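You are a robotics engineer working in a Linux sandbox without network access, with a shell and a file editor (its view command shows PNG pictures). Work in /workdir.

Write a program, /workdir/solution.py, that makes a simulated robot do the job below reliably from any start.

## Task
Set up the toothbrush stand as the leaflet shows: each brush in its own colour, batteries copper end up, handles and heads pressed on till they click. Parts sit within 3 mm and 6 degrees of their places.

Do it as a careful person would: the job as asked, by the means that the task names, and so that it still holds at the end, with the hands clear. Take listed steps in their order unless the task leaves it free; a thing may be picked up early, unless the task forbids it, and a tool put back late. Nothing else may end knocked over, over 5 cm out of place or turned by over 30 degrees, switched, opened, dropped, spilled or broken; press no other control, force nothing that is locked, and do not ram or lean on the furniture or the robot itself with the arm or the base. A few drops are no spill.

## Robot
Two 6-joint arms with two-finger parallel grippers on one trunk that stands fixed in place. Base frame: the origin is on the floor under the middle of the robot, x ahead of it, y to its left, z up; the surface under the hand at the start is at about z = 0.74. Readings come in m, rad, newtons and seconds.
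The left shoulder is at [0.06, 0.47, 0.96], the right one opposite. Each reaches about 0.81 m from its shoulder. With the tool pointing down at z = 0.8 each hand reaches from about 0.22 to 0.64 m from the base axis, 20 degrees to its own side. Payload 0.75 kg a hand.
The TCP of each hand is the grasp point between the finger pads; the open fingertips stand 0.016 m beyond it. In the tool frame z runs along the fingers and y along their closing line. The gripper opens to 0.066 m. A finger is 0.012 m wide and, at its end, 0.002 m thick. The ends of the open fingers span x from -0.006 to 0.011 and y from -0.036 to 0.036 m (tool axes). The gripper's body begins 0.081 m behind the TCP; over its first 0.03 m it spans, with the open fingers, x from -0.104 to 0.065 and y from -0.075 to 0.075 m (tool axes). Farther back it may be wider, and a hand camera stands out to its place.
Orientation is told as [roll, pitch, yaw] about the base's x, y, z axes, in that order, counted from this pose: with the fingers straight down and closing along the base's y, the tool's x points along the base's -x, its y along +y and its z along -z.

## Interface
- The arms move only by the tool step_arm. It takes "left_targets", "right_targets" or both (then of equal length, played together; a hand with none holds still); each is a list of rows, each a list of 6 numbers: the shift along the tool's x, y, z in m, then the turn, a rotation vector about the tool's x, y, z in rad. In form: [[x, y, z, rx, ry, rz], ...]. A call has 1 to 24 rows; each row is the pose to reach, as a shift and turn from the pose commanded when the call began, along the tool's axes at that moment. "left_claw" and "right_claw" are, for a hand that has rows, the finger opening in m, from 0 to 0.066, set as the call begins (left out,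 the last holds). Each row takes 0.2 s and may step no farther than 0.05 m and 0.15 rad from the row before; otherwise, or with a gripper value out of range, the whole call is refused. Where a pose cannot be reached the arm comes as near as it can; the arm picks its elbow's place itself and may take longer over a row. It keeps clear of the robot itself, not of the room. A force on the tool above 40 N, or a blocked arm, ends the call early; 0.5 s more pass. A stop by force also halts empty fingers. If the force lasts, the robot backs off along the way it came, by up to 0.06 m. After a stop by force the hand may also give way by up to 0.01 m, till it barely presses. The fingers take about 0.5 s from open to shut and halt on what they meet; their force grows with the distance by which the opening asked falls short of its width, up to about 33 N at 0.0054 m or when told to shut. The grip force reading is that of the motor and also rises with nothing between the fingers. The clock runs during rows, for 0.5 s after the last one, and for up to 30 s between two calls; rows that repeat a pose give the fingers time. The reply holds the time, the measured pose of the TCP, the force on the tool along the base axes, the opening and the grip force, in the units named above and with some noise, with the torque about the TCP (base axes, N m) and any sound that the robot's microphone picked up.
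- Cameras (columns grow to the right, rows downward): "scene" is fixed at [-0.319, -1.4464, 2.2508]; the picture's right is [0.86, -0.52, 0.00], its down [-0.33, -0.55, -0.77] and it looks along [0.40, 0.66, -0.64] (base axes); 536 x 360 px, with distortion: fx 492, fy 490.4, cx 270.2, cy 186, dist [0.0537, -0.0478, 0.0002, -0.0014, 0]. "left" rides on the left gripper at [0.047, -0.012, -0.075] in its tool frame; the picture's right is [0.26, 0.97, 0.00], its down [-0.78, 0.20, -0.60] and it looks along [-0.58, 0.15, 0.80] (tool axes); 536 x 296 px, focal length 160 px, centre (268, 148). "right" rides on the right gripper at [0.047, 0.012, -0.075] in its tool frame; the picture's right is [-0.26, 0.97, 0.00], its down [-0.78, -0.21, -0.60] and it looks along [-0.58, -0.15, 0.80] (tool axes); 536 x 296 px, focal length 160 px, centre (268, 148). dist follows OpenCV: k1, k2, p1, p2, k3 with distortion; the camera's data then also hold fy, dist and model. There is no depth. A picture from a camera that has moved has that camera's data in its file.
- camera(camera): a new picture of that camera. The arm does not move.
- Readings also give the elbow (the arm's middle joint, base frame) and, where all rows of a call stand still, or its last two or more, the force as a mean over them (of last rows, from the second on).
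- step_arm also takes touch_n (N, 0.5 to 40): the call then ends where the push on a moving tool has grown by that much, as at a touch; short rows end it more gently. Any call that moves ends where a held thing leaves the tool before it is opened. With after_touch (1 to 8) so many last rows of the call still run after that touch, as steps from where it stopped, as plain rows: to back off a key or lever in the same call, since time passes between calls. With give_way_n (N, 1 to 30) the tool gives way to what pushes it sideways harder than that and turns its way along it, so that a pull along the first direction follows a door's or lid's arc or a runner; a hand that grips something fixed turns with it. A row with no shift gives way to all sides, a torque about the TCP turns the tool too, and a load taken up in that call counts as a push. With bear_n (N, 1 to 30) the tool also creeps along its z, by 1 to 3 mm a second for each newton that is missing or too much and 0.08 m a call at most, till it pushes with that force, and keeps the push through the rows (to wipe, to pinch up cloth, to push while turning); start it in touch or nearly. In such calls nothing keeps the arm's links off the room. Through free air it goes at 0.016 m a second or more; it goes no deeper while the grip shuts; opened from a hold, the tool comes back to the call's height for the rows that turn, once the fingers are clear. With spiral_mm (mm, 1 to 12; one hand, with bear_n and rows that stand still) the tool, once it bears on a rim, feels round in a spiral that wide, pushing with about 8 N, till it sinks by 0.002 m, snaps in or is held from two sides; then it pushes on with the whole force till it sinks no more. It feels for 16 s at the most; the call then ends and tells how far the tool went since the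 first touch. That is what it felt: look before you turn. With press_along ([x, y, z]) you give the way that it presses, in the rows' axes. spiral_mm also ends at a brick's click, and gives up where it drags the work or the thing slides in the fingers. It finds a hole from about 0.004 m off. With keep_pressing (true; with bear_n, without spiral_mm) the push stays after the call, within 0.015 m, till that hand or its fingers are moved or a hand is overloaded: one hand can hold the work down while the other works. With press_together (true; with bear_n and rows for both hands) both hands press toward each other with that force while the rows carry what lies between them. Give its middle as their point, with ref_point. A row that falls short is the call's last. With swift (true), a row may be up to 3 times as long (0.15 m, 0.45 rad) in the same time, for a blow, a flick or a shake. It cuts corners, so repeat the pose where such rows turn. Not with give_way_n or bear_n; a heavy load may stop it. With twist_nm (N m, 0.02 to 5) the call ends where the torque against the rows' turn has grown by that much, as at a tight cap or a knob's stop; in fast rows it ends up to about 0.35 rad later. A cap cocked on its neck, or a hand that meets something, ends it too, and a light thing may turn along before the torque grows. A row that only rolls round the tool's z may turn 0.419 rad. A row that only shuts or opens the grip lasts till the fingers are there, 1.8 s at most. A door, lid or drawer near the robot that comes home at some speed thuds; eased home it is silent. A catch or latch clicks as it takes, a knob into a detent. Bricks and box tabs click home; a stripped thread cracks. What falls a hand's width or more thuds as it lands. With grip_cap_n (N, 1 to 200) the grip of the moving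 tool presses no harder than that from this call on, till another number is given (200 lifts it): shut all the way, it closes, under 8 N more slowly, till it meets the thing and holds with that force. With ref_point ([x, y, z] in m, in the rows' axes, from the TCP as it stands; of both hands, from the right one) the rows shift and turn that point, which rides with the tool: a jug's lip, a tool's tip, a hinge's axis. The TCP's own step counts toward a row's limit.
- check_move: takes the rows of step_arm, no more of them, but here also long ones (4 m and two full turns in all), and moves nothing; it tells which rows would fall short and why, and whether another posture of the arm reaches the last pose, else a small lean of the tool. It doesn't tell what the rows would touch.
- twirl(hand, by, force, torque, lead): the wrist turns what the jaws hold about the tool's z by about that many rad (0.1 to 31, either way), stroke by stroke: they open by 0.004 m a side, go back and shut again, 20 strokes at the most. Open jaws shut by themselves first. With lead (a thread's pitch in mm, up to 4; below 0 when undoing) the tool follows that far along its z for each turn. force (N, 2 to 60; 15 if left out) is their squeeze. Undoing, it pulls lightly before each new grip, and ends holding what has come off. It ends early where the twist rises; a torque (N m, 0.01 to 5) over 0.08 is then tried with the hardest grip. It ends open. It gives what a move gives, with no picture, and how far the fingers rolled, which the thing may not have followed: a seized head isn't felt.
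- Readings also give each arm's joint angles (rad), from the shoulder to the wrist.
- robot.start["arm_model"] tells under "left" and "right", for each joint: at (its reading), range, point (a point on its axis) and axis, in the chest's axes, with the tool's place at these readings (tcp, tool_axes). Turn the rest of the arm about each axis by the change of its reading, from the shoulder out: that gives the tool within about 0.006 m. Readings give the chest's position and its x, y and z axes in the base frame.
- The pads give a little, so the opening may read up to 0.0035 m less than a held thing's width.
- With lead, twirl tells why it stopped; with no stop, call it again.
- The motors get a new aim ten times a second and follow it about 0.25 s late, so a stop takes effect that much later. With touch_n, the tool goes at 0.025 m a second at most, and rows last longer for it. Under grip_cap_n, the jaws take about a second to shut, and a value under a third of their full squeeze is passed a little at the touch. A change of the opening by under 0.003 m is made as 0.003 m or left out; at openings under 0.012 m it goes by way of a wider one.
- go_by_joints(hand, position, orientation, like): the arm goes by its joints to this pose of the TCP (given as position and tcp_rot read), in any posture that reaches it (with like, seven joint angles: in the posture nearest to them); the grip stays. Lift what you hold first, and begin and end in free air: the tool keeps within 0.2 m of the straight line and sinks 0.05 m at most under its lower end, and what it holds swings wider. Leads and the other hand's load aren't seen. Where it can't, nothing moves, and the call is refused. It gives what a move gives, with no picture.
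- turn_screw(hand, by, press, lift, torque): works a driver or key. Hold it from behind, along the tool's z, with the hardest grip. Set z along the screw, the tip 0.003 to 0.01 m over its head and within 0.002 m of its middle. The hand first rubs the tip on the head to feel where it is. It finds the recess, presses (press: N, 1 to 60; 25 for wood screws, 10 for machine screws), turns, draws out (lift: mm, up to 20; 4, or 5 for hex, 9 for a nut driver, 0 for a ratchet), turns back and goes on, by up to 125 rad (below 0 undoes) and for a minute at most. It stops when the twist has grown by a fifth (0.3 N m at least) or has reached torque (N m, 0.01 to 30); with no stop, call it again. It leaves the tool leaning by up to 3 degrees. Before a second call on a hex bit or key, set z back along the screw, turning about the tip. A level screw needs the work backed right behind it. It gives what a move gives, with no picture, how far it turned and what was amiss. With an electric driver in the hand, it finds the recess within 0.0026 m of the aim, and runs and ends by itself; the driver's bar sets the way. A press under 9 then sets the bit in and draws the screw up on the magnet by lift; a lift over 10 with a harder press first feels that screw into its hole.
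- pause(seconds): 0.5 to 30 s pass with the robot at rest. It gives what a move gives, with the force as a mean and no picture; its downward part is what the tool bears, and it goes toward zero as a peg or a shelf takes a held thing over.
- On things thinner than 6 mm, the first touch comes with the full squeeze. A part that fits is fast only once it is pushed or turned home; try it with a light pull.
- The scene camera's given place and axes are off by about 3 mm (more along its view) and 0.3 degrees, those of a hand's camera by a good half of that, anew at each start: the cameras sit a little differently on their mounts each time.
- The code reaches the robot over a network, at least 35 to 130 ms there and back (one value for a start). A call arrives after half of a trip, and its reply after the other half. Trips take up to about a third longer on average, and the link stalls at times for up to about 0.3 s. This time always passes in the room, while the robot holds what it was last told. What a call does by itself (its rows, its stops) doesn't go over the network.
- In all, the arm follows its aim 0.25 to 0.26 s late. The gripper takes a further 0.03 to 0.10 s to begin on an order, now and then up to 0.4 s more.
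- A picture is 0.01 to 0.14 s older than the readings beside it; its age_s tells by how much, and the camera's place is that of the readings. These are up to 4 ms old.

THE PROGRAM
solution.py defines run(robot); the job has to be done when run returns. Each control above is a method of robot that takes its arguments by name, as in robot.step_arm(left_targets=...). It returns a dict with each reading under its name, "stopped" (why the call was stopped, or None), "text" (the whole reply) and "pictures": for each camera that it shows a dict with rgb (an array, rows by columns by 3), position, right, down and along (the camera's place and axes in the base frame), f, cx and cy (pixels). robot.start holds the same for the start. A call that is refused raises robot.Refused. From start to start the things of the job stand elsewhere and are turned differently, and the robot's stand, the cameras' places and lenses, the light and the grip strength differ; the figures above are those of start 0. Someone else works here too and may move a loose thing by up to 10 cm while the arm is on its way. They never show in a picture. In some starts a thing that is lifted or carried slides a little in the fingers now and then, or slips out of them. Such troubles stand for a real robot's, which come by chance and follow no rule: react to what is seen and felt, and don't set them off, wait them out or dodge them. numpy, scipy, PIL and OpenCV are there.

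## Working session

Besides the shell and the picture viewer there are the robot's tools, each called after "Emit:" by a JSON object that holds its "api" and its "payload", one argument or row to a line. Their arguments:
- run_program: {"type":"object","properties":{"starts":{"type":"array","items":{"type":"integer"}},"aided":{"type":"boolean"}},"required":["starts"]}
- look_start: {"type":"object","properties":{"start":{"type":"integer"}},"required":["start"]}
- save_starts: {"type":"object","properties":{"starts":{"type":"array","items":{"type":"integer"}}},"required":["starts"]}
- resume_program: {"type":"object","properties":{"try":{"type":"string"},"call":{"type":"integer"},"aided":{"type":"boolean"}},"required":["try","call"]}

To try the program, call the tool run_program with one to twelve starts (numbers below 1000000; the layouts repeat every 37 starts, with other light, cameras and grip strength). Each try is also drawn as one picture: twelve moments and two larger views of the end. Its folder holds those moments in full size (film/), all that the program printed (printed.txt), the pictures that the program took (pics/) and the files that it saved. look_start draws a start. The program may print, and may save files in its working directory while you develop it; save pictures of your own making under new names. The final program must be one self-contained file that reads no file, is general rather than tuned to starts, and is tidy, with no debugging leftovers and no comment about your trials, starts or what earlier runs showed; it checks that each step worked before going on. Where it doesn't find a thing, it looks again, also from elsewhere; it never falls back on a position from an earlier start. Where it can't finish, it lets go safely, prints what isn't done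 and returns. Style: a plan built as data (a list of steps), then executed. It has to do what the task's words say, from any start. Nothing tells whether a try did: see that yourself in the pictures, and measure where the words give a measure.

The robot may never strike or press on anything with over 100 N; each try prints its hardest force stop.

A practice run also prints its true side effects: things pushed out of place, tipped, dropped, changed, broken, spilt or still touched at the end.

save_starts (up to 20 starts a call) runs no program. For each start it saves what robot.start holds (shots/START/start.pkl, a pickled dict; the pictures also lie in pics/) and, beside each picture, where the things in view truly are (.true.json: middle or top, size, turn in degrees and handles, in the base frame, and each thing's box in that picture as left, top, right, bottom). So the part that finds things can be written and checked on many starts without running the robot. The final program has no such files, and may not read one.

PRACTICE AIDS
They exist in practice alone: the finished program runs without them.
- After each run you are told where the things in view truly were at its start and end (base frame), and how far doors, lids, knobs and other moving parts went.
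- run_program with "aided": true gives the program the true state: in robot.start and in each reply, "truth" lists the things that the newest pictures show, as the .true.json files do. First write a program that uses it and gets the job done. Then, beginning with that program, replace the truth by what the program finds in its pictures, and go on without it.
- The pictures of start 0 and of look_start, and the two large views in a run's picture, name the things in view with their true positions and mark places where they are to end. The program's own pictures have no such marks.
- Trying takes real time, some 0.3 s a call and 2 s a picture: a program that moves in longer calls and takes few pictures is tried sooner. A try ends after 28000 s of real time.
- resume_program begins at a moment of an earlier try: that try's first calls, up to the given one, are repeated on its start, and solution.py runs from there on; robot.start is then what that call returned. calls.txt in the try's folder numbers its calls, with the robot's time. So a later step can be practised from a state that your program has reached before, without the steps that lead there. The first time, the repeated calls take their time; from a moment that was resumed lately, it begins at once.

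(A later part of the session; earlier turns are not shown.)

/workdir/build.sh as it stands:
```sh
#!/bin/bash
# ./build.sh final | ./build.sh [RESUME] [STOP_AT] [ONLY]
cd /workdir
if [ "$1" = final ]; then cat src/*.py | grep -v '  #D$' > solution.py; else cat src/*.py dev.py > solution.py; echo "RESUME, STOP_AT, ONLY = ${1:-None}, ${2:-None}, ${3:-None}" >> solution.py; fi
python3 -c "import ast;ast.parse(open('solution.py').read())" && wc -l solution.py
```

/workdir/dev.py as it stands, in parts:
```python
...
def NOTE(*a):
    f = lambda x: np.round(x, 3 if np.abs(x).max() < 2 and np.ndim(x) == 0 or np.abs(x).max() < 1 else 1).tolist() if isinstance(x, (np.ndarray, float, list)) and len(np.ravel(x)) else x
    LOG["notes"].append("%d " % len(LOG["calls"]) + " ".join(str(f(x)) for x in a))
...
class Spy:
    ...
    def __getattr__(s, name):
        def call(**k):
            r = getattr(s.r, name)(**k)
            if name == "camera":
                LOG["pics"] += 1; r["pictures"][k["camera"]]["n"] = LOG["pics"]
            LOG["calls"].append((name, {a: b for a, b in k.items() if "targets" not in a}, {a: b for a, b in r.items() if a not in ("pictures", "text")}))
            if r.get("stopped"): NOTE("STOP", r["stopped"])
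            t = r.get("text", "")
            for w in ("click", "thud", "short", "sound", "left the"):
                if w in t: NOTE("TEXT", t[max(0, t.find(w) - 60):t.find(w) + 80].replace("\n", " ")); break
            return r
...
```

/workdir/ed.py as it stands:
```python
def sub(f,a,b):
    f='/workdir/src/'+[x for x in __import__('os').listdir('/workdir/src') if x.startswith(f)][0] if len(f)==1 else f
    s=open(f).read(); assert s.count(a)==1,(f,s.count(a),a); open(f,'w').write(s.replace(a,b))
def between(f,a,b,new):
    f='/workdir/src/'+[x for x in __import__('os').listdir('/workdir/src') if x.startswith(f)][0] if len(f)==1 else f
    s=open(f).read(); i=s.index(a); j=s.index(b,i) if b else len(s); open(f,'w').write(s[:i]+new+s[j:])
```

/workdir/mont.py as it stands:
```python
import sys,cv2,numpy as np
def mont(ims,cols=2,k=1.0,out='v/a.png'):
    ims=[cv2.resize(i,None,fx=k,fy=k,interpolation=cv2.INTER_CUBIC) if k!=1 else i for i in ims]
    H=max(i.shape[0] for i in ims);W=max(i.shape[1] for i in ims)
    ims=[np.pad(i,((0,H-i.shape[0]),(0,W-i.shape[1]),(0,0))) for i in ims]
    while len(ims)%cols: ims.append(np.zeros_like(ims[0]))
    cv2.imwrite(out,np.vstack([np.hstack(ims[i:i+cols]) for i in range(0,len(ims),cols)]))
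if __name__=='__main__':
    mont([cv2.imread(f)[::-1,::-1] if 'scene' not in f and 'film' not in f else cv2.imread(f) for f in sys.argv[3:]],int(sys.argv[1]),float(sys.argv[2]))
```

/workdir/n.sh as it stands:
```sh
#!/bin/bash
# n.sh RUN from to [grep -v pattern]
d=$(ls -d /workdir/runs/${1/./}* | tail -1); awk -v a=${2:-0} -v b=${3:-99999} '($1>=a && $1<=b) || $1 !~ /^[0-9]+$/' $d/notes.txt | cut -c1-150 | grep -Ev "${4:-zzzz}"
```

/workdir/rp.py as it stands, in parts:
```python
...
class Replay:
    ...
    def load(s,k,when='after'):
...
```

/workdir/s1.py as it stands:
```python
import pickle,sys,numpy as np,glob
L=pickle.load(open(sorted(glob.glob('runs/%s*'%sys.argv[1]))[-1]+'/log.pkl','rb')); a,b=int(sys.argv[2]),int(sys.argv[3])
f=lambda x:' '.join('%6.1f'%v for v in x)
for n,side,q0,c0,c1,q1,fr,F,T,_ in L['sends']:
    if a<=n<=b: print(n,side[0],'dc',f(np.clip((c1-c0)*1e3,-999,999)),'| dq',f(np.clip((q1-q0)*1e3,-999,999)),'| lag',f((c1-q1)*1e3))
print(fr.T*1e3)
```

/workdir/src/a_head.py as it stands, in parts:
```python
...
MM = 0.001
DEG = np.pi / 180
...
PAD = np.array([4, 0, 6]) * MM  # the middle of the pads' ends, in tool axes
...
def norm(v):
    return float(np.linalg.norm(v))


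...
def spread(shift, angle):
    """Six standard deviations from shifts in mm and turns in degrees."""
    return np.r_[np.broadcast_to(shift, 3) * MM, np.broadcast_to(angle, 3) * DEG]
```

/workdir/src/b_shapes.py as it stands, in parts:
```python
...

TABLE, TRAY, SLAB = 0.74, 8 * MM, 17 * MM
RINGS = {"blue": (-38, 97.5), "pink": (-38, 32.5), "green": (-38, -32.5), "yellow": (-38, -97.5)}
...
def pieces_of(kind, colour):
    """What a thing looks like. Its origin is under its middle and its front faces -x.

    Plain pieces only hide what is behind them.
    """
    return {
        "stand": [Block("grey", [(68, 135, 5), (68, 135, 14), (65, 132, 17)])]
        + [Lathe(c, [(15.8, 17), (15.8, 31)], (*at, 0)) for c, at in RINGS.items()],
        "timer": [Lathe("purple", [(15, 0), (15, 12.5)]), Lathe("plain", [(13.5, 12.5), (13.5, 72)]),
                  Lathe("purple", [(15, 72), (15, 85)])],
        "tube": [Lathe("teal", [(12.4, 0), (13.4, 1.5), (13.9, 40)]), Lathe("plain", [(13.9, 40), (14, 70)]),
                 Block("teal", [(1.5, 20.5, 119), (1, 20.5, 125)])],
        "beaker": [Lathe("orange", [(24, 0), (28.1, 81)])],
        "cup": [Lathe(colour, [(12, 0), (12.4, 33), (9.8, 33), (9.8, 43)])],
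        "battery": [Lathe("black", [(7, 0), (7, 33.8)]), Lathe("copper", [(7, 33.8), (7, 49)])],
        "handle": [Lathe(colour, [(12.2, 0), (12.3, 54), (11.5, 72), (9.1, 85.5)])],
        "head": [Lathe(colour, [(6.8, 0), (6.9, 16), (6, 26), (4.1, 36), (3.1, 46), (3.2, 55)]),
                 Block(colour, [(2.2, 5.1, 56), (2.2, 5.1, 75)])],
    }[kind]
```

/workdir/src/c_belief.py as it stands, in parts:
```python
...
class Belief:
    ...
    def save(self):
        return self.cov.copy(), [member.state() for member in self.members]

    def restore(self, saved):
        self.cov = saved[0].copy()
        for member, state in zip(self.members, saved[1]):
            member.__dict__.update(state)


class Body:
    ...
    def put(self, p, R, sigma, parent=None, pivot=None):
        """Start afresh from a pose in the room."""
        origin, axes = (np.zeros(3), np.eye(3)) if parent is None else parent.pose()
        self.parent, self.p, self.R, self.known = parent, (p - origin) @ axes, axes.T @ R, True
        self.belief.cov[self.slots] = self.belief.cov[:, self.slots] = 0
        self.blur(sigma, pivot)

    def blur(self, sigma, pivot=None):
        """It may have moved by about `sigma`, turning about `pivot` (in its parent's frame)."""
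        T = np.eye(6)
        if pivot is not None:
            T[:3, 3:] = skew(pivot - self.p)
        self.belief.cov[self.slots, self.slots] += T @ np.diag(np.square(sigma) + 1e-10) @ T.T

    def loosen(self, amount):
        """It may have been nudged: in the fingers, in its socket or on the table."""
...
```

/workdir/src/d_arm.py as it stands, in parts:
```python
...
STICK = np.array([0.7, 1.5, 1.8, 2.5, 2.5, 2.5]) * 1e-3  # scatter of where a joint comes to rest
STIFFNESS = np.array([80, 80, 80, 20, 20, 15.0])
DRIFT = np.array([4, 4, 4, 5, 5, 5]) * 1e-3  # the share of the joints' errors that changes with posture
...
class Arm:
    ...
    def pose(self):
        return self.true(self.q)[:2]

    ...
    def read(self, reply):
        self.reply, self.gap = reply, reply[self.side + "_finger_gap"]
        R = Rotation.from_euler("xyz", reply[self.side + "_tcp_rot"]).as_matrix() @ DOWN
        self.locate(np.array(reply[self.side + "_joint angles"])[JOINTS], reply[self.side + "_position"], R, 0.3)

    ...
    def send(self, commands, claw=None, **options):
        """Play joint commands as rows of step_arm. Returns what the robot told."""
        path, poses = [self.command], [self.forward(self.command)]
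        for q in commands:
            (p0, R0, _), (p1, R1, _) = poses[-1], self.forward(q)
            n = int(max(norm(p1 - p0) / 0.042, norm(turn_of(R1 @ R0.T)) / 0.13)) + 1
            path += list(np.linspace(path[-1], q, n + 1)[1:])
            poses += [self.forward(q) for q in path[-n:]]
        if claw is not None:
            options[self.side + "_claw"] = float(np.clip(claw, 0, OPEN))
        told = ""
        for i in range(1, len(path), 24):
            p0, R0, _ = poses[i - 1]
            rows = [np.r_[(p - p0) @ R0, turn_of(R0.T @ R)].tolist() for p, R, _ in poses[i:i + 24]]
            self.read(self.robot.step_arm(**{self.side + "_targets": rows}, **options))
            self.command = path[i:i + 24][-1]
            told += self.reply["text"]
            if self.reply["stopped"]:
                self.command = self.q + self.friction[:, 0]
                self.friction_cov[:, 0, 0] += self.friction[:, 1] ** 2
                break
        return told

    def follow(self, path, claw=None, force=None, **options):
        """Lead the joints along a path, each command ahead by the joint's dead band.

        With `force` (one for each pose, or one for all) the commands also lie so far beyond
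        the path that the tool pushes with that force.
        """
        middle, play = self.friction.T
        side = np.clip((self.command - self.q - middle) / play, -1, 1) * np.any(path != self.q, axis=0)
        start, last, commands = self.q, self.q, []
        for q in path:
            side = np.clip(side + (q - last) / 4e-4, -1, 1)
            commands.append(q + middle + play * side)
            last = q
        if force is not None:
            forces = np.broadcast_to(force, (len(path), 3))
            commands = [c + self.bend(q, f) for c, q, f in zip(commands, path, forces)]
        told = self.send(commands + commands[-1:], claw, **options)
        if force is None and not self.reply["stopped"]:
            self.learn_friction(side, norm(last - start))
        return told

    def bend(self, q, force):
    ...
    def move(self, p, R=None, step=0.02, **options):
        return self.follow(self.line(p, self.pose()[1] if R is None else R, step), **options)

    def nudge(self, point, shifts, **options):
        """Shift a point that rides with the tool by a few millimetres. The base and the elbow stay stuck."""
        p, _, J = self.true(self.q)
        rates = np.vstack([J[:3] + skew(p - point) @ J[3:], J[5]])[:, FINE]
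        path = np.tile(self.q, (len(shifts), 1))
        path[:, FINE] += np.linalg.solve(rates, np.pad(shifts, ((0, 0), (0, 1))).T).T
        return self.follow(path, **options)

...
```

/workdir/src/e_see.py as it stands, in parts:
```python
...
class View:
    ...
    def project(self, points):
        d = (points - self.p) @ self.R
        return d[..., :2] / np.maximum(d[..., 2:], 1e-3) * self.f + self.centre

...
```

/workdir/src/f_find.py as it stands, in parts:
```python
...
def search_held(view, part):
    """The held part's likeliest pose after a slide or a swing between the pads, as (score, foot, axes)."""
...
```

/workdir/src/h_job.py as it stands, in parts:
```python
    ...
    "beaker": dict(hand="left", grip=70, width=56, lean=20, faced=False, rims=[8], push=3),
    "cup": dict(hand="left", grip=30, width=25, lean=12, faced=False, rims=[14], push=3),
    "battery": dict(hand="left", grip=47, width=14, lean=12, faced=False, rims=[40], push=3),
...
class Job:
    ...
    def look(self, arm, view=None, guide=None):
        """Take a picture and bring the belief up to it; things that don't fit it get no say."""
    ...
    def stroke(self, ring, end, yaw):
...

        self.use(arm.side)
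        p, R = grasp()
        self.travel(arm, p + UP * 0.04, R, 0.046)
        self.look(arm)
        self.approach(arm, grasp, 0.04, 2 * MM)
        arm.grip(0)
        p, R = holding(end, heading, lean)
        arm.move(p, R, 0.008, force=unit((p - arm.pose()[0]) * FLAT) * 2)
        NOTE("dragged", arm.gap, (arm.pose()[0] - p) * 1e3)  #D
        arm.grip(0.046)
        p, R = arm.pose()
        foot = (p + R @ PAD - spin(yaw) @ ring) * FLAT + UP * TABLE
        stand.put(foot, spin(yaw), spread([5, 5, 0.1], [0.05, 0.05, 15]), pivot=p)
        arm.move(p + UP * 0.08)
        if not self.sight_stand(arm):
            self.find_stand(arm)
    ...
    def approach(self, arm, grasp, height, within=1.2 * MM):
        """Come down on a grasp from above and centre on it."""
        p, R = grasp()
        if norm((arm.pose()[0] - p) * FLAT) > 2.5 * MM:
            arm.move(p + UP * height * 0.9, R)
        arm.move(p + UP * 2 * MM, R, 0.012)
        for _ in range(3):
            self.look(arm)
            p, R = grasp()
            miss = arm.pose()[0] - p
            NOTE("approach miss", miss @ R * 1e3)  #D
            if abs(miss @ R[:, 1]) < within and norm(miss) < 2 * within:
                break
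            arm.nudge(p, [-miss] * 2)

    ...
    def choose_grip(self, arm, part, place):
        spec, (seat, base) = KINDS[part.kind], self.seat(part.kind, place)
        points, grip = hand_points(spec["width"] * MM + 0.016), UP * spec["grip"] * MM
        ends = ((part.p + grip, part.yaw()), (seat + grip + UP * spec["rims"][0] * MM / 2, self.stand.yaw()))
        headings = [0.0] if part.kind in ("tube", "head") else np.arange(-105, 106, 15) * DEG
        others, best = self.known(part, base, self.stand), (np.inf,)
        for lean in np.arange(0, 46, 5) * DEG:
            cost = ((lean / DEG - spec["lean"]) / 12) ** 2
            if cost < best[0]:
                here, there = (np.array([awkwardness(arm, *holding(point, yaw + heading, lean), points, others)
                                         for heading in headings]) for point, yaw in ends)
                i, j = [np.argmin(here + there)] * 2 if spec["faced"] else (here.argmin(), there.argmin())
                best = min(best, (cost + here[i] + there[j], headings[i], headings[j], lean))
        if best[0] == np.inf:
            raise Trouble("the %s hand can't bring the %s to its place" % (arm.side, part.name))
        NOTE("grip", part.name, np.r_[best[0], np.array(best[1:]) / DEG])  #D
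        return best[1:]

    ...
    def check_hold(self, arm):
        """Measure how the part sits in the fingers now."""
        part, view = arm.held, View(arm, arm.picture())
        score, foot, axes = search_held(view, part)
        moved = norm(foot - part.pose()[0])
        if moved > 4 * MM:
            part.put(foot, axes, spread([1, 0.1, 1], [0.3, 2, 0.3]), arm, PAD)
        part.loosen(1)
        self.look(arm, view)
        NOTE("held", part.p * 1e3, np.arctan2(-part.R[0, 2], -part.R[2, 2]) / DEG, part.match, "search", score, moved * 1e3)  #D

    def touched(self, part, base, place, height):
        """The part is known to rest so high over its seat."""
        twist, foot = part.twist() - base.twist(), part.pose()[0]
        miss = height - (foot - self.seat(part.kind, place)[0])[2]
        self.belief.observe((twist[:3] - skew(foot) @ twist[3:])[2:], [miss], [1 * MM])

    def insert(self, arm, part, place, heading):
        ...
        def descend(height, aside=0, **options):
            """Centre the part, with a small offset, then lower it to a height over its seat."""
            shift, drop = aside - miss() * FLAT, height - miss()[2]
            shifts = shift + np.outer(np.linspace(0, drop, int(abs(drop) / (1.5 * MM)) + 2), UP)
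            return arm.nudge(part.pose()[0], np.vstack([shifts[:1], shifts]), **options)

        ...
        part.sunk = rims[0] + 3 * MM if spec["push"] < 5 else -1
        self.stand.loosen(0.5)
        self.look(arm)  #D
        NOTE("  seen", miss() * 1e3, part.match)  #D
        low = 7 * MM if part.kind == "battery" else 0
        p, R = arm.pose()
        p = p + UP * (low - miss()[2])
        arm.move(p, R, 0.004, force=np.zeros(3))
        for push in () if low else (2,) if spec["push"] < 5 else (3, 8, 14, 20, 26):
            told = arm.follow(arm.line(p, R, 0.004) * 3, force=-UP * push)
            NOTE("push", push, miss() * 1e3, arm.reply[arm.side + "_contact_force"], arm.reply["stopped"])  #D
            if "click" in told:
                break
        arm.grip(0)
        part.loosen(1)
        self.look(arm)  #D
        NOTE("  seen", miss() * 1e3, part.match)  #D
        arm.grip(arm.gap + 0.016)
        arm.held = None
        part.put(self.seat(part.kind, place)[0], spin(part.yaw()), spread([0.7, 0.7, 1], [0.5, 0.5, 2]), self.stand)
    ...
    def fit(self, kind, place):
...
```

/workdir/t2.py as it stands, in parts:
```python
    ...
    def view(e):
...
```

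Emit:
{"api": "resume_program", "payload": {
  "try": "014_start0",
  "call": 310,
  "aided": true
}}

```text
start 0: the program ran to its end; ended at 486 s after 3 calls; force stops 0; side effects: none; picture: runs/015_start0/film.png
truly, at the start (base frame, m): toothbrush stand middle [0.559, 0.062, 0.755], turned -107.0 degrees; sand timer middle [0.728, 0.313, 0.79], turned -92.0 degrees; mint toothpaste tube middle [0.64, -0.28, 0.81], turned -90.0 degrees; rinsing beaker middle [0.732, 0.428, 0.788], turned -92.0 degrees; battery cup middle [0.619, 0.346, 0.769], turned -92.0 degrees; battery cup middle [0.624, 0.474, 0.769], turned -92.0 degrees; battery cup middle [0.616, 0.282, 0.769], turned -92.0 degrees; toothbrush battery middle [0.529, 0.349, 0.773], turned -92.0 degrees; battery cup middle [0.621, 0.41, 0.769], turned -92.0 degrees; toothbrush battery middle [0.526, 0.285, 0.773], turned -92.0 degrees; brush handle middle [0.535, -0.248, 0.8], turned -90.0 degrees; brush head middle [0.428, -0.376, 0.785], turned -90.0 degrees; brush handle middle [0.535, -0.376, 0.8], turned -90.0 degrees; brush head middle [0.428, -0.312, 0.785], turned -90.0 degrees; brush handle middle [0.535, -0.184, 0.8], turned -90.0 degrees; brush head middle [0.428, -0.248, 0.785], turned -90.0 degrees
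truly, at the end (base frame, m): toothbrush stand middle [0.318, 0.043, 0.755], turned -81.0 degrees; sand timer middle [0.335, 0.137, 0.798], turned -68.0 degrees; mint toothpaste tube middle [0.348, 0.054, 0.818], turned -81.0 degrees; rinsing beaker middle [0.361, -0.038, 0.796], turned -113.0 degrees; battery cup middle [0.265, 0.133, 0.777], turned -67.0 degrees; toothbrush battery middle [0.534, 0.477, 0.773], turned -92.0 degrees; battery cup middle [0.275, 0.07, 0.777], turned -129.0 degrees; toothbrush battery middle [0.531, 0.413, 0.773], turned -92.0 degrees; brush handle middle [0.535, -0.248, 0.8], turned -90.0 degrees; brush head middle [0.428, -0.376, 0.785], turned -90.0 degrees; brush handle middle [0.535, -0.376, 0.8], turned -90.0 degrees; brush handle middle [0.535, -0.184, 0.8], turned -90.0 degrees; brush head middle [0.428, -0.248, 0.785], turned -90.0 degrees; brush handle middle [0.535, -0.312, 0.8], turned -90.0 degrees; brush head middle [0.428, -0.184, 0.785], turned -90.0 degrees; battery board middle [0.64, 0.377, 0.75], turned -92.0 degrees
, b.known, b.match, b.shown) for b in al], arms={s: (a.q, a.errors, a.gap, a.gain) for s, a in job.arms.items()})
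                         ^^^^^^
AttributeError: 'Body' object has no attribute 'sunk'
```

```bash
cd /workdir && ./n.sh . 0 9999 "approach|stand score"
```

```text
310 == fit battery pink
310 grip battery [0.0, -15.0, -75.0, 10.0]
313 
    self.take(arm, part, taking, lean)
    ~~~~~~~~~^^^^^^^^^^^^^^^^^^^^^^^^^
  File "solution.py", line 1103, in take
    self.look(arm)
    ~~~~~~~~~^^^^^
  File "solution.py", line 900, in look
    SNAP(self, view)  #D
    ~~~~^^^^^^^^^^^^
  File "solution.py", line 1245, in SNAP
    LOG["snaps"].append(dict(call=len(LOG["calls"]), pic=view.picture["n"], side=view.arm.side, before=_state(job), cov=job.belief.cov.astype("f4") if
                                                                                                       ~~~~~~^^^^^
  File "solution.py", line 1243, in _state
    return dict(sunk={i: b.sunk for i, b in enumerate(al)}, bodies=[(b.p, b.R, par(b), b.known, b.match, b.shown) for b in al], arms={s: (a.q, a.error
                         ^^^^^^
AttributeError: 'Body' object has no attribute 'sunk'

313 real 5.3 cpu 0.898
```

```bash
cd /workdir && sed -i 's/{i: b.sunk for/{i: getattr(b, "sunk", -1) for/' dev.py && ./build.sh "('014',310)" "('fit','handle','green')"
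```

```text
1302 solution.py
```

Emit:
{"api": "resume_program", "payload": {
  "try": "014_start0",
  "call": 310,
  "aided": true
}}

```text
start 0: the program ran to its end; ended at 664 s after 128 calls; force stops 5, the hardest at 50 N; side effects: none; picture: runs/016_start0/film.png
truly, at the start (base frame, m): toothbrush stand middle [0.559, 0.062, 0.755], turned -107.0 degrees; sand timer middle [0.728, 0.313, 0.79], turned -92.0 degrees; mint toothpaste tube middle [0.64, -0.28, 0.81], turned -90.0 degrees; rinsing beaker middle [0.732, 0.428, 0.788], turned -92.0 degrees; battery cup middle [0.619, 0.346, 0.769], turned -92.0 degrees; battery cup middle [0.624, 0.474, 0.769], turned -92.0 degrees; battery cup middle [0.616, 0.282, 0.769], turned -92.0 degrees; toothbrush battery middle [0.529, 0.349, 0.773], turned -92.0 degrees; battery cup middle [0.621, 0.41, 0.769], turned -92.0 degrees; toothbrush battery middle [0.526, 0.285, 0.773], turned -92.0 degrees; brush handle middle [0.535, -0.248, 0.8], turned -90.0 degrees; brush head middle [0.428, -0.376, 0.785], turned -90.0 degrees; brush handle middle [0.535, -0.376, 0.8], turned -90.0 degrees; brush head middle [0.428, -0.312, 0.785], turned -90.0 degrees; brush handle middle [0.535, -0.184, 0.8], turned -90.0 degrees; brush head middle [0.428, -0.248, 0.785], turned -90.0 degrees
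truly, at the end (base frame, m): toothbrush stand middle [0.323, -0.008, 0.755], turned -75.0 degrees; sand timer middle [0.33, 0.087, 0.798], turned -62.0 degrees; mint toothpaste tube middle [0.352, 0.006, 0.818], turned -75.0 degrees; rinsing beaker middle [0.375, -0.084, 0.796], turned -107.0 degrees; battery cup middle [0.261, 0.077, 0.777], turned -48.0 degrees; toothbrush battery middle [0.261, 0.077, 0.785], turned -105.0 degrees; battery cup middle [0.278, 0.014, 0.777], turned -126.0 degrees; toothbrush battery middle [0.278, 0.015, 0.785], turned -142.0 degrees; battery cup middle [0.294, -0.049, 0.777], turned -75.0 degrees; toothbrush battery middle [0.294, -0.048, 0.785], turned -139.0 degrees; battery cup middle [0.311, -0.112, 0.777], turned -107.0 degrees; toothbrush battery middle [0.311, -0.112, 0.785], turned -76.0 degrees; brush handle middle [0.261, 0.077, 0.842], turned -68.0 degrees; brush head middle [0.427, -0.376, 0.785], turned -90.0 degrees; brush handle middle [0.278, 0.014, 0.842], turned -78.0 degrees; brush head middle [0.428, -0.312, 0.785], turned -90.0 degrees
truly, parts that move: radiator bleed key turns from 0 (shut) to 90 (open) degrees: -0 at the start, -0 to -0 on the way, -0 at the end
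```

```bash
cd /workdir && ./n.sh . 0 9999 "approach|stand score"
```

```text
310 == fit battery pink
310 grip battery [0.0, -15.0, -75.0, 10.0]
319 gap 0.013 32.3
321 held [17.7, -0.1, 57.7] 11.5 0.61 search 0.906 7.2
324 held [10.3, 0.7, 59.1] 2.2 0.76 search 0.923 6.4
328 hover [0.3, -0.9, 44.8] 0.574
329 down [0.5, 0.5, 29.9] [0.0, 0.0, 0.0]
330   seen [0.7, 0.3, 30.5] 0.333
333   seen [1.9, 0.5, 6.4] 0.286
336 placed battery [-38.3, 32.4, 18.2] 1.0
336 == fit battery blue
336 grip battery [0.1, 0.0, -30.0, 10.0]
348 gap 0.012 32.7
350 held [19.6, -0.8, 56.9] 13.9 0.691 search 0.897 8.9
353 held [10.3, 0.1, 58.8] 1.957 0.747 search 0.88 9.2
357 hover [0.1, -0.3, 45.2] 0.505
358 down [0.1, -0.4, 30.4] [0.0, 0.0, 0.0]
359    snap 16 poor: green cup 0.43/35
359   seen [-0.2, -0.6, 30.4] 0.75
362    snap 17 poor: blue handle 0.00/22
362   seen [1.2, -0.8, 8.3] 1.0
365 placed battery [-38.3, 97.7, 18.5] 0.88
365 == drag right
365 drag left [2.6, -46.5, -0.0] 11.8
365 stroke 2.1 left [-38.0, 32.5, 31.0] 0.0 15.0 expect 20.8
367    snap 19 poor: battery 0.26/27; battery 0.44/36
371 dragged 0.031 [4.2, -0.1, 1.8]
374    snap 21 poor: battery 0.32/22; battery 0.33/30
374 drag left [-2.7, 4.9, 0.0] 5.8
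374 == fit handle blue
376 grip blue handle [3.5, 15.0, 15.0, 15.0]
383 gap 0.023 32.7
385 held [15.4, 0.1, 48.6] 14.6 0.716 search 0.847 3.8
388    snap 26 poor: battery 0.43/23
388 held [15.4, -0.1, 48.3] 14.8 0.727 search 0.842 4.0
392    snap 27 poor: battery 0.38/24
392 hover [0.5, 1.1, 25.4] 0.625
393 down [0.7, 0.5, 14.6] [0.0, 0.0, 0.0]
394 down [0.3, 0.3, 1.3] [0.0, 0.0, 0.0]
395    snap 28 poor: battery 0.39/28
395   seen [0.2, 0.1, 1.5] 0.544
397 push 3 [0.322, -0.313, 0.713] [2.9, 5.6, 13.4] None
398 push 8 [-1.8, -2.2, -3.2] [3.6, 16.2, 27.1] None
399 push 14 [-9.6, -8.4, -8.9] [-6.9, -12.7, 26.1] None
400 STOP stopped in row 2 (right hand): the force on the tool passed its limit at 40 N (the readings are from after the stop); the commanded pose is n
400 TEXT arm can: row 1 (row 1: the arm would meet the robot's body; short by 0.014 m and 0.035 rad) right joints allow a turn about the tool's z of:
400 push 20 [-12.8, -9.0, -12.1] [-2.1, -5.9, -0.4] stopped in row 2 (right hand): the force on the tool passed its limit at 40 N (the readings are fr
401 STOP stopped in row 4 (right hand): the force on the tool passed its limit at 42 N (the readings are from after the stop); the commanded pose is n
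401 TEXT arm can: row 3 (row 3: the arm would meet the robot's body; short by 0.02 m and 0.035 rad) right joints allow a turn about the tool's z of: 
401 push 26 [-14.6, -9.2, -12.6] [-1.5, -5.2, 2.4] stopped in row 4 (right hand): the force on the tool passed its limit at 42 N (the readings are fro
403    snap 29 poor: timer 0.00/29; blue handle 0.22/117; battery 0.29/28
403   seen [-14.7, -9.1, -12.5] 0.222
406 placed blue handle [-38.1, 97.1, 49.8] 0.823
406 == fit handle pink
406 grip pink handle [0.2, 75.0, 75.0, 5.0]
415 gap 0.023 33.1
417 held [8.4, 0.7, 50.4] 5.0 0.862 search 0.893 2.4
420 held [8.4, 0.7, 50.4] 5.0 0.825 search 0.881 2.7
424 hover [-1.8, -1.9, 21.4] 0.727
425 down [0.6, 1.4, 15.2] [0.0, 0.0, 0.0]
426 down [0.3, 1.0, 3.1] [0.0, 0.0, 0.0]
427   seen [-0.4, 0.4, 2.8] 0.714
429 push 3 [0.1, 0.6, 1.1] [6.2, 8.6, 13.2] None
430 push 8 [-0.285, 0.173, 0.703] [2.7, 2.6, 28.8] None
431 STOP stopped in row 4 (right hand): the force on the tool passed its limit at 40 N (the readings are from after the stop); the commanded pose is n
431 push 14 [0.7, -6.7, -12.3] [-2.3, -5.3, 1.7] stopped in row 4 (right hand): the force on the tool passed its limit at 40 N (the readings are from 
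432 STOP stopped in row 4 (right hand): the force on the tool passed its limit at 50 N (the readings are from after the stop); the commanded pose is n
432 push 20 [0.5, -6.5, -12.2] [-2.2, -6.4, 1.3] stopped in row 4 (right hand): the force on the tool passed its limit at 50 N (the readings are from 
433 STOP stopped in row 4 (right hand): the force on the tool passed its limit at 48 N (the readings are from after the stop); the commanded pose is n
433 push 26 [0.4, -6.6, -12.4] [1.5, 2.0, 7.6] stopped in row 4 (right hand): the force on the tool passed its limit at 48 N (the readings are from af
435   seen [-0.6, -8.9, -12.3] 0.583
438 placed pink handle [-38.0, 32.6, 48.5] 0.827
438 == fit handle green
438 real 160.6 cpu 7.7
```

```bash
cd /workdir && python3 - <<'E'
import pickle,glob
L=pickle.load(open(sorted(glob.glob('runs/016*'))[-1]+'/log.pkl','rb'))
keys=set()
for i,(n,k,r) in enumerate(L['calls'],1):
    new=set(r)-keys
    if new: print(i,new if i>312 else len(new)); keys|=new
print(L['calls'][399][2]['stopped'])
E
python3 s1.py 016 393 401;python3 s1.py 016 425 433; python3 rp.py . z c388 c392 c395 c406 c424 c438
```

```text
311 22
313 {'taken'}
317 {'left_mean force', 'right_mean force'}
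377 {"right joints allow a turn about the tool's z of"}
398 {'heard'}
400 {'right hand out of reach, approached as far as the arm can', 'stopped in row 2 (right hand)', 'stops so far'}
401 {'stopped in row 4 (right hand)'}
stopped in row 2 (right hand): the force on the tool passed its limit at 40 N (the readings are from after the stop); the commanded pose is now the measured one
393 r dc    0.5   17.6    1.6   -4.0  -11.1    2.7 | dq   -0.2   19.8   -1.2   -2.1   -8.1    4.3 | lag    0.3    7.8    3.3    8.8   -2.6   -2.9
394 r dc   -0.2   23.8   -1.2   -1.0  -13.7    5.1 | dq   -0.1   23.6    0.1    0.3  -14.1    4.6 | lag    0.2    8.1    2.0    7.5   -2.3   -2.4
396 r dc   -0.0    1.1    7.8   -1.8   -6.9    4.2 | dq   -0.3    0.6    0.3   -2.4   -4.9    0.4 | lag    0.5    9.0    8.5    8.6   -2.7    0.6
397 r dc    1.6   21.8   12.0    9.2    9.7    0.0 | dq    1.5    0.9    0.1   -2.0    5.7    7.5 | lag    0.7   29.9   20.4   19.7    1.3   -6.9
398 r dc   -3.8   36.3   20.0    7.9    1.9   -4.7 | dq    0.1    1.0   10.3    6.1   -5.0   -2.5 | lag   -3.2   65.2   30.0   21.5    8.2   -9.1
399 r dc   -0.0   15.2   14.0    5.0   14.1    0.0 | dq    4.7    1.2   13.8   14.1   13.6    1.6 | lag   -7.9   79.2   30.2   12.4    8.7  -10.7
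400 r dc   12.4  -90.2  -25.5   -1.7  -10.3    5.2 | dq    4.3    4.1    2.6    1.9   -0.3   -3.2 | lag    0.2  -15.2    2.1    8.8   -1.4   -2.2
401 r dc    1.1   -4.6   10.2    4.4   -7.8   -4.7 | dq    1.1   -4.6   10.2    4.4   -7.8   -4.7 | lag    0.2  -15.2    2.1    8.8   -1.4   -2.2
[[  1.20593353 -18.08152571   0.69847183   7.99262727   2.2738959
   -4.73439846]
 [  2.39089181  22.68873461   5.08813315   2.39852008   2.59801051
    2.53096133]]
425 r dc    2.6   12.6    8.9   -8.6  -22.4    6.5 | dq   -0.9   14.9   -5.0   -1.3  -17.9   -0.0 | lag    2.1    4.0    5.7    4.0   -0.7   -2.9
426 r dc   -0.9   27.5   -5.0    2.7  -10.4   -2.2 | dq    0.6   22.1    1.7   -0.8  -15.0    1.5 | lag    0.6    9.5   -1.0    7.5    3.9   -6.6
428 r dc    0.0   -5.0   16.7    0.5  -14.5    0.1 | dq   -1.0    4.1   -5.7   -0.4   -1.4    0.7 | lag    0.4    4.4   14.4    8.6   -5.7   -8.1
429 r dc    4.2    8.7   10.9    2.0    1.7    0.0 | dq    0.8   -1.6    7.2   -0.7   -4.0   -1.8 | lag    3.8   14.7   18.0   11.3   -0.0   -6.3
430 r dc    0.0   44.3   18.1   -0.4    2.8    5.1 | dq    0.5   -0.1    1.7   -0.4   -0.2    0.5 | lag    3.4   59.1   34.4   11.2    3.0   -1.7
431 r dc   -6.6  -54.2  -30.5   -9.2    1.7   -4.8 | dq   -4.5   23.0    3.2   -5.9    2.4   -1.8 | lag    1.2  -18.1    0.7    8.0    2.3   -4.7
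432 r dc    0.4   -1.4    2.2   -0.3   -2.7    3.6 | dq    0.4   -1.4    2.2   -0.3   -2.7    3.6 | lag    1.2  -18.1    0.7    8.0    2.3   -4.7
433 r dc   -0.7   -1.6    3.9    2.2   -3.8   -4.4 | dq   -0.7   -1.6    3.9    2.2   -3.8   -4.4 | lag    1.2  -18.1    0.7    8.0    2.3   -4.7
[[  1.20593353 -18.08152571   0.69847183   7.99262727   2.2738959
   -4.73439846]
 [  2.39089181  22.68873461   5.08813315   2.39852008   2.59801051
    2.53096133]]
```

View /workdir/v/a.png

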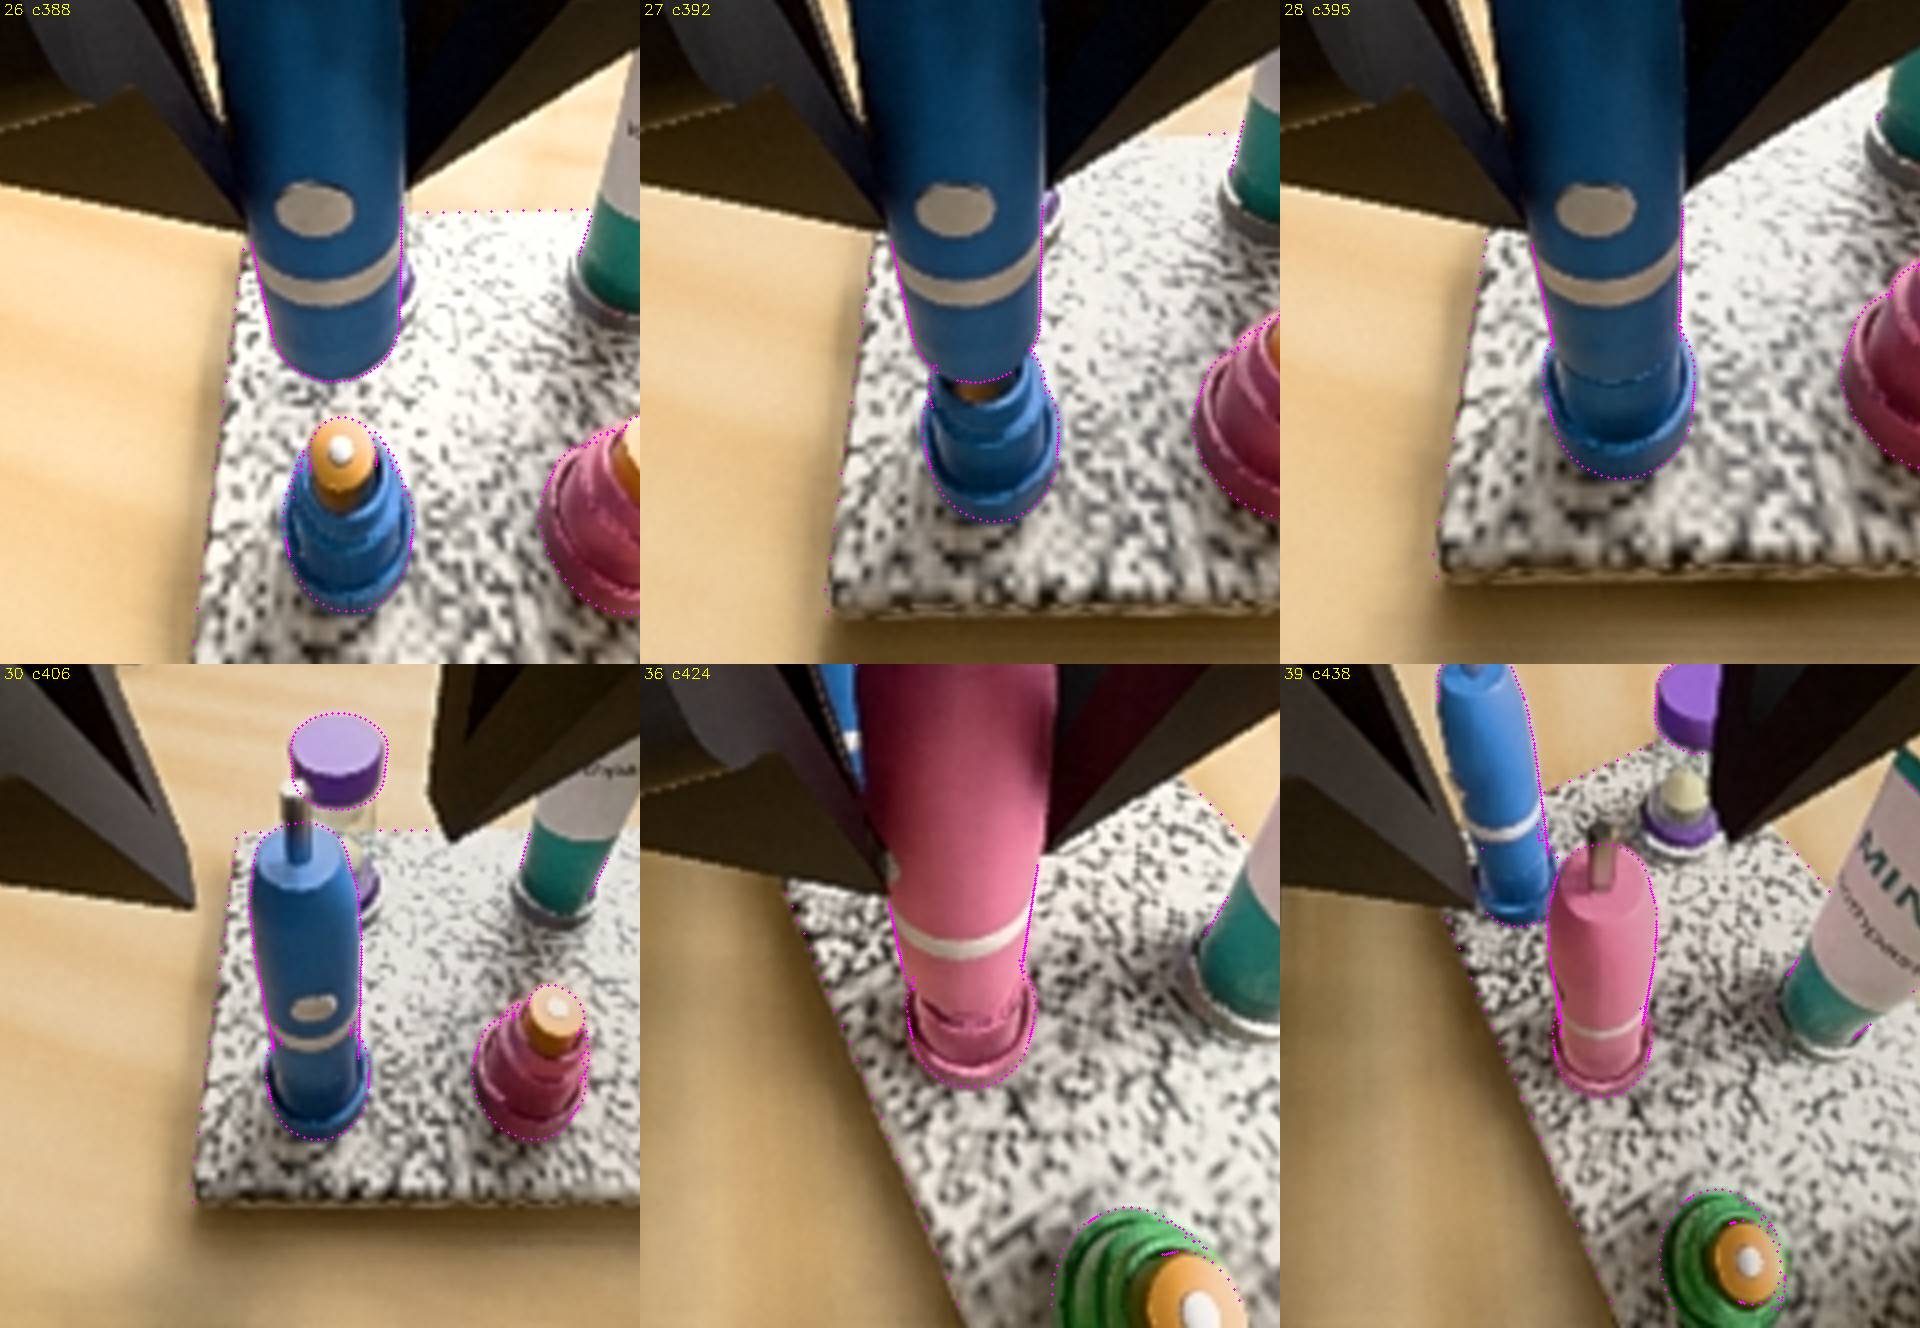

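```bash
cd /workdir && python3 - <<'E'
import pickle,glob
L=pickle.load(open(sorted(glob.glob('runs/016*'))[-1]+'/log.pkl','rb'))
for i,(n,k,r) in enumerate(L['calls'],1):
    if 'heard' in r: print(i,r['heard'])
r=L['calls'][399][2]; print({k:v for k,v in r.items() if 'reach' in k or 'stops' in k}); print(L['calls'][312][2]); print(L['calls'][396][2]['right_position'],L['calls'][396][2]['right_tcp_rot'])
E
```

```text
398 snap
429 snap
{'right hand out of reach, approached as far as the arm can': "row 1 (row 1: the arm would meet the robot's body; short by 0.014 m and 0.035 rad)", 'stops so far': '1, the hardest at 40 N'}
{'stopped': None, 'taken': '', 'truth': [{'name': 'toothbrush stand', 'centre': [0.318, 0.043, 0.755], 'size': [0.27, 0.136, 0.031], 'yaw': -81.0, 'tilt': 0, 'foot_top_z': [0.74, 0.771]}, {'name': 'mint toothpaste tube', 'centre': [0.348, 0.054, 0.818], 'size': [0.042, 0.028, 0.125], 'yaw': -81.0, 'tilt': 0, 'foot_top_z': [0.756, 0.881]}, {'name': 'rinsing beaker', 'centre': [0.361, -0.038, 0.796], 'size': [0.056, 0.056, 0.081], 'yaw': -113.0, 'tilt': 0, 'foot_top_z': [0.756, 0.837]}, {'name': 'battery cup', 'centre': [0.265, 0.133, 0.777], 'size': [0.025, 0.025, 0.043], 'yaw': -67.0, 'tilt': 0, 'foot_top_z': [0.756, 0.799]}, {'name': 'toothbrush battery', 'centre': [0.534, 0.477, 0.773], 'size': [0.014, 0.014, 0.05], 'yaw': -92.0, 'tilt': 0, 'foot_top_z': [0.748, 0.798]}, {'name': 'battery cup', 'centre': [0.275, 0.07, 0.777], 'size': [0.025, 0.025, 0.043], 'yaw': -129.0, 'tilt': 0, 'foot_top_z': [0.756, 0.799]}, {'name': 'toothbrush battery', 'centre': [0.531, 0.413, 0.773], 'size': [0.014, 0.014, 0.05], 'yaw': -92.0, 'tilt': 0, 'foot_top_z': [0.748, 0.798]}, {'name': 'brush handle', 'centre': [0.535, -0.248, 0.8], 'size': [0.025, 0.025, 0.104], 'yaw':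 -90.0, 'tilt': 0, 'foot_top_z': [0.748, 0.852]}, {'name': 'brush head', 'centre': [0.428, -0.376, 0.785], 'size': [0.014, 0.018, 0.075], 'yaw': -90.0, 'tilt': 0, 'foot_top_z': [0.748, 0.823]}, {'name': 'brush handle', 'centre': [0.535, -0.376, 0.8], 'size': [0.025, 0.025, 0.104], 'yaw': -90.0, 'tilt': 0, 'foot_top_z': [0.748, 0.852]}, {'name': 'brush handle', 'centre': [0.535, -0.184, 0.8], 'size': [0.025, 0.025, 0.104], 'yaw': -90.0, 'tilt': 0, 'foot_top_z': [0.748, 0.852]}, {'name': 'brush head', 'centre': [0.428, -0.248, 0.785], 'size': [0.014, 0.018, 0.075], 'yaw': -90.0, 'tilt': 0, 'foot_top_z': [0.748, 0.823]}, {'name': 'brush handle', 'centre': [0.535, -0.312, 0.8], 'size': [0.025, 0.025, 0.104], 'yaw': -90.0, 'tilt': 0, 'foot_top_z': [0.748, 0.852]}, {'name': 'brush head', 'centre': [0.428, -0.184, 0.785], 'size': [0.014, 0.018, 0.075], 'yaw': -90.0, 'tilt': 0, 'foot_top_z': [0.748, 0.823]}, {'name': 'battery board', 'centre': [0.64, 0.377, 0.75], 'size': [0.26, 0.32, 0.02], 'yaw': -92.0, 'tilt': 0, 'foot_top_z': [0.74, 0.76]}, {'name': 'brush board', 'centre': [0.54, -0.28, 0.752], 'size': [0.26, 0.32, 0.024], 'yaw': -90.0, 'tilt': 0, 'foot_top_z': [0.74, 0.764]}]}
[0.2595, 0.085, 0.8457] [-0.009, -0.29, 0.522]
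```

```bash
cd /workdir && python3 - <<'E'
from ed import *
sub('d','[80, 80, 80, 20, 20, 15.0]','[180, 180, 180, 45, 45, 35.0]')
sub('d','''        told = ""
''','''        self.heard = ""
''')
sub('d','''            told += self.reply["text"]
''','''            self.heard += str(self.reply.get("heard", ""))
''')
sub('d','''                break
        return told
''','''                break
''')
sub('d','''Play joint commands as rows of step_arm. Returns what the robot told.''','Play joint commands as rows of step_arm.')
sub('d','told = self.send(','self.send(')
sub('d','''norm(last - start))
        return told
''','''norm(last - start))
''')
s=open('src/d_arm.py').read().replace('return self.follow(','self.follow('); open('src/d_arm.py','w').write(s)
sub('b','0.74, 8 * MM, 17 * MM','0.74, 8 * MM, 16 * MM')
sub('b','(68, 135, 14), (65, 132, 17)])]','(68, 135, 13.5), (65.5, 132.5, 16)])]')
sub('b','(15.8, 17), (15.8, 31)','(15.8, 16), (15.8, 31)')
sub('h','rims=[14]','rims=[15]')
sub('h','FLAT) * 2)','FLAT) * 4)')
sub('h','return arm.nudge(','arm.nudge(')
sub('h','''(2,) if spec["push"] < 5 else (3, 8, 14, 20, 26):
            told = arm.follow(''','''(3,) if spec["push"] < 5 else (4, 8, 12, 16, 20, 24):
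            arm.follow(''')
sub('h','''arm.reply["stopped"])  #D
            if "click" in told:''','''arm.heard)  #D
            if arm.heard or arm.reply["stopped"]:''')
sub('h','''[0.0] if part.kind in ("tube", "head") else np.arange(-105, 106, 15) * DEG''','''np.arange(-spec["veer"], spec["veer"] + 1, 15) * DEG''')
s=open('src/h_job.py').read()
for k,v in dict(timer=105,tube=0,beaker=105,cup=105,battery=105,handle=45,head=0).items():
    s=s.replace('"%s": dict(hand='%k,'"%s": dict(veer=%d, hand='%(k,v))
open('src/h_job.py','w').write(s)
between('h','        score, foot, axes = search_held','    def touched','''        before, (foot, axes) = self.belief.save(), part.pose()
        part.blur(spread([1, 0.1, 5], [0.3, 6, 0.3]), PAD)
        view.fit([part])
        if part.match < 0.55:
            self.belief.restore(before)
            part.put(*search_held(view, part)[1:], spread([1, 0.1, 2], [0.3, 3, 0.3]), arm, PAD)
            view.fit([part])
            NOTE("searched", part.match)  #D
        moved = norm(view.project(part.pose()[0]) - view.project(foot))
        if moved < 1.5:
            self.belief.restore(before)
            part.loosen(0.3)
        self.look(arm, view)
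        NOTE("held", part.p * 1e3, np.arctan2(-part.R[0, 2], -part.R[2, 2]) / DEG, part.match, "moved", moved)  #D

''')
s=open('dev.py').read()
s=s.replace('''for w in ("click", "thud", "short", "sound", "left the"):''','''if "heard" in r: NOTE("HEARD", r["heard"])
            for w in ("short by",):''')
open('dev.py','w').write(s)
E
./build.sh "('016',438)"
```

```text
1308 solution.py
```

Emit:
{"api": "resume_program", "payload": {
  "try": "016_start0",
  "call": 438,
  "aided": true
}}

```text
start 0: the program ran to its end; ended at 771 s after 72 calls; force stops 5, the hardest at 50 N; side effects: none; picture: runs/017_start0/film.png
truly, at the start (base frame, m): toothbrush stand middle [0.559, 0.062, 0.755], turned -107.0 degrees; sand timer middle [0.728, 0.313, 0.79], turned -92.0 degrees; mint toothpaste tube middle [0.64, -0.28, 0.81], turned -90.0 degrees; rinsing beaker middle [0.732, 0.428, 0.788], turned -92.0 degrees; battery cup middle [0.619, 0.346, 0.769], turned -92.0 degrees; battery cup middle [0.624, 0.474, 0.769], turned -92.0 degrees; battery cup middle [0.616, 0.282, 0.769], turned -92.0 degrees; toothbrush battery middle [0.529, 0.349, 0.773], turned -92.0 degrees; battery cup middle [0.621, 0.41, 0.769], turned -92.0 degrees; toothbrush battery middle [0.526, 0.285, 0.773], turned -92.0 degrees; brush handle middle [0.535, -0.248, 0.8], turned -90.0 degrees; brush head middle [0.428, -0.376, 0.785], turned -90.0 degrees; brush handle middle [0.535, -0.376, 0.8], turned -90.0 degrees; brush head middle [0.428, -0.312, 0.785], turned -90.0 degrees; brush handle middle [0.535, -0.184, 0.8], turned -90.0 degrees; brush head middle [0.428, -0.248, 0.785], turned -90.0 degrees
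truly, at the end (base frame, m): toothbrush stand middle [0.323, -0.008, 0.755], turned -75.0 degrees; sand timer middle [0.33, 0.087, 0.798], turned -62.0 degrees; mint toothpaste tube middle [0.352, 0.006, 0.818], turned -75.0 degrees; rinsing beaker middle [0.375, -0.084, 0.796], turned -107.0 degrees; battery cup middle [0.261, 0.076, 0.777], turned -47.0 degrees; battery cup middle [0.278, 0.014, 0.777], turned -126.0 degrees; battery cup middle [0.294, -0.049, 0.777], turned -75.0 degrees; toothbrush battery middle [0.294, -0.049, 0.785], turned -139.0 degrees; battery cup middle [0.311, -0.112, 0.777], turned -107.0 degrees; toothbrush battery middle [0.311, -0.112, 0.785], turned -76.0 degrees; brush handle middle [0.261, 0.076, 0.842], turned -67.0 degrees; brush head middle [0.259, 0.076, 0.913], turned -76.0 degrees; brush handle middle [0.278, 0.014, 0.842], turned -78.0 degrees; brush head middle [0.427, -0.313, 0.785], turned -90.0 degrees; brush handle middle [0.294, -0.049, 0.842], turned -75.0 degrees; brush head middle [0.427, -0.249, 0.785], turned -90.0 degrees
Not done: fit ['head', 'blue'] a pose is out of the right arm's reach
```

```bash
cd /workdir && ./n.sh . 0 9999 "approach|stand score|poor"
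```

```text
438 == fit handle green
438 grip green handle [0.2, 45.0, 45.0, 5.0]
443 gap 0.024 32.9
445 held [6.4, 0.1, 52.5] 5.4 0.824 moved 0.299
447 held [6.3, 0.1, 52.6] 5.3 0.792 moved 0.148
451 hover [-0.4, 0.3, 23.4] 0.78
452 down [0.5, -0.1, 12.6] [0.0, 0.0, 0.0]
453 down [0.542, -0.048, 0.886] [0.0, 0.0, 0.0]
454   seen [0.217, -0.323, 0.979] 0.696
456 push 4 [0.875, 0.447, 0.229] [5.0, 7.5, 14.1] 
457 HEARD snap
457 push 8 [0.184, 0.045, -0.668] [2.6, 4.2, 14.8] snap
459   seen [0.069, 0.014, -0.593] 0.7
462 placed green handle [-38.1, -32.3, 49.2] 0.718
462 == fit handle yellow
462 grip yellow handle [0.0, 45.0, 45.0, 5.0]
467 gap 0.024 33.4
469 held [6.0, -0.1, 51.0] 5.1 0.707 moved 0.372
471 held [6.1, -0.2, 51.2] 5.4 0.803 moved 0.293
475 hover [0.5, -1.2, 22.0] 0.744
476 down [1.1, 2.0, 14.1] [0.0, 0.0, 0.0]
477 down [0.5, 0.8, 1.4] [0.0, 0.0, 0.0]
478   seen [0.3, 0.3, 1.9] 0.673
480 push 4 [0.948, 0.778, -0.053] [3.8, 3.4, 12.1] 
481 push 8 [0.34, -0.145, 0.049] [6.8, 9.3, 10.0] 
482 HEARD snap
482 push 12 [-0.1, -0.7, -1.1] [-0.4, 0.1, 20.2] snap
484   seen [0.026, -0.24, -0.583] 0.69
487 placed yellow handle [-38.3, -97.7, 49.8] 0.798
487 == fit head blue
487 grip blue head [7.4, 0.0, 0.0, 10.0]
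493 gap 0.013 33.3
495 held [7.2, 0.1, 21.4] 9.9 1.0 moved 0.309
498 held [7.3, 0.1, 21.5] 9.9 1.0 moved 0.158
502 hover [-0.5, 1.5, 25.1] 1.0
503 down [0.7, 1.4, 11.8] [0.0, 0.0, 0.0]
504   seen [1.5, 0.5, 11.6] 1.0
506 push 4 [1.2, 0.5, 3.2] [3.3, 13.5, 15.4] 
507 HEARD snap
507 push 8 [0.879, -0.754, -0.295] [-4.7, -10.8, 11.2] snap
509   seen [1.0, -0.8, 0.0] 0.0
510 real 80.4 cpu 3.9
```

```bash
cd /workdir && ./n.sh . 487 495; python3 rp.py . z c490 c492 c498 c502 c509 c487
```

```text
487    snap 15 poor: green cup 0.38/21
487 placed yellow handle [-38.3, -97.7, 49.8] 0.798
487 == fit head blue
487 grip blue head [7.4, 0.0, 0.0, 10.0]
492 approach miss [-1.7, -0.6, -0.7]
493 gap 0.013 33.3
495 held [7.2, 0.1, 21.4] 9.9 1.0 moved 0.309
```

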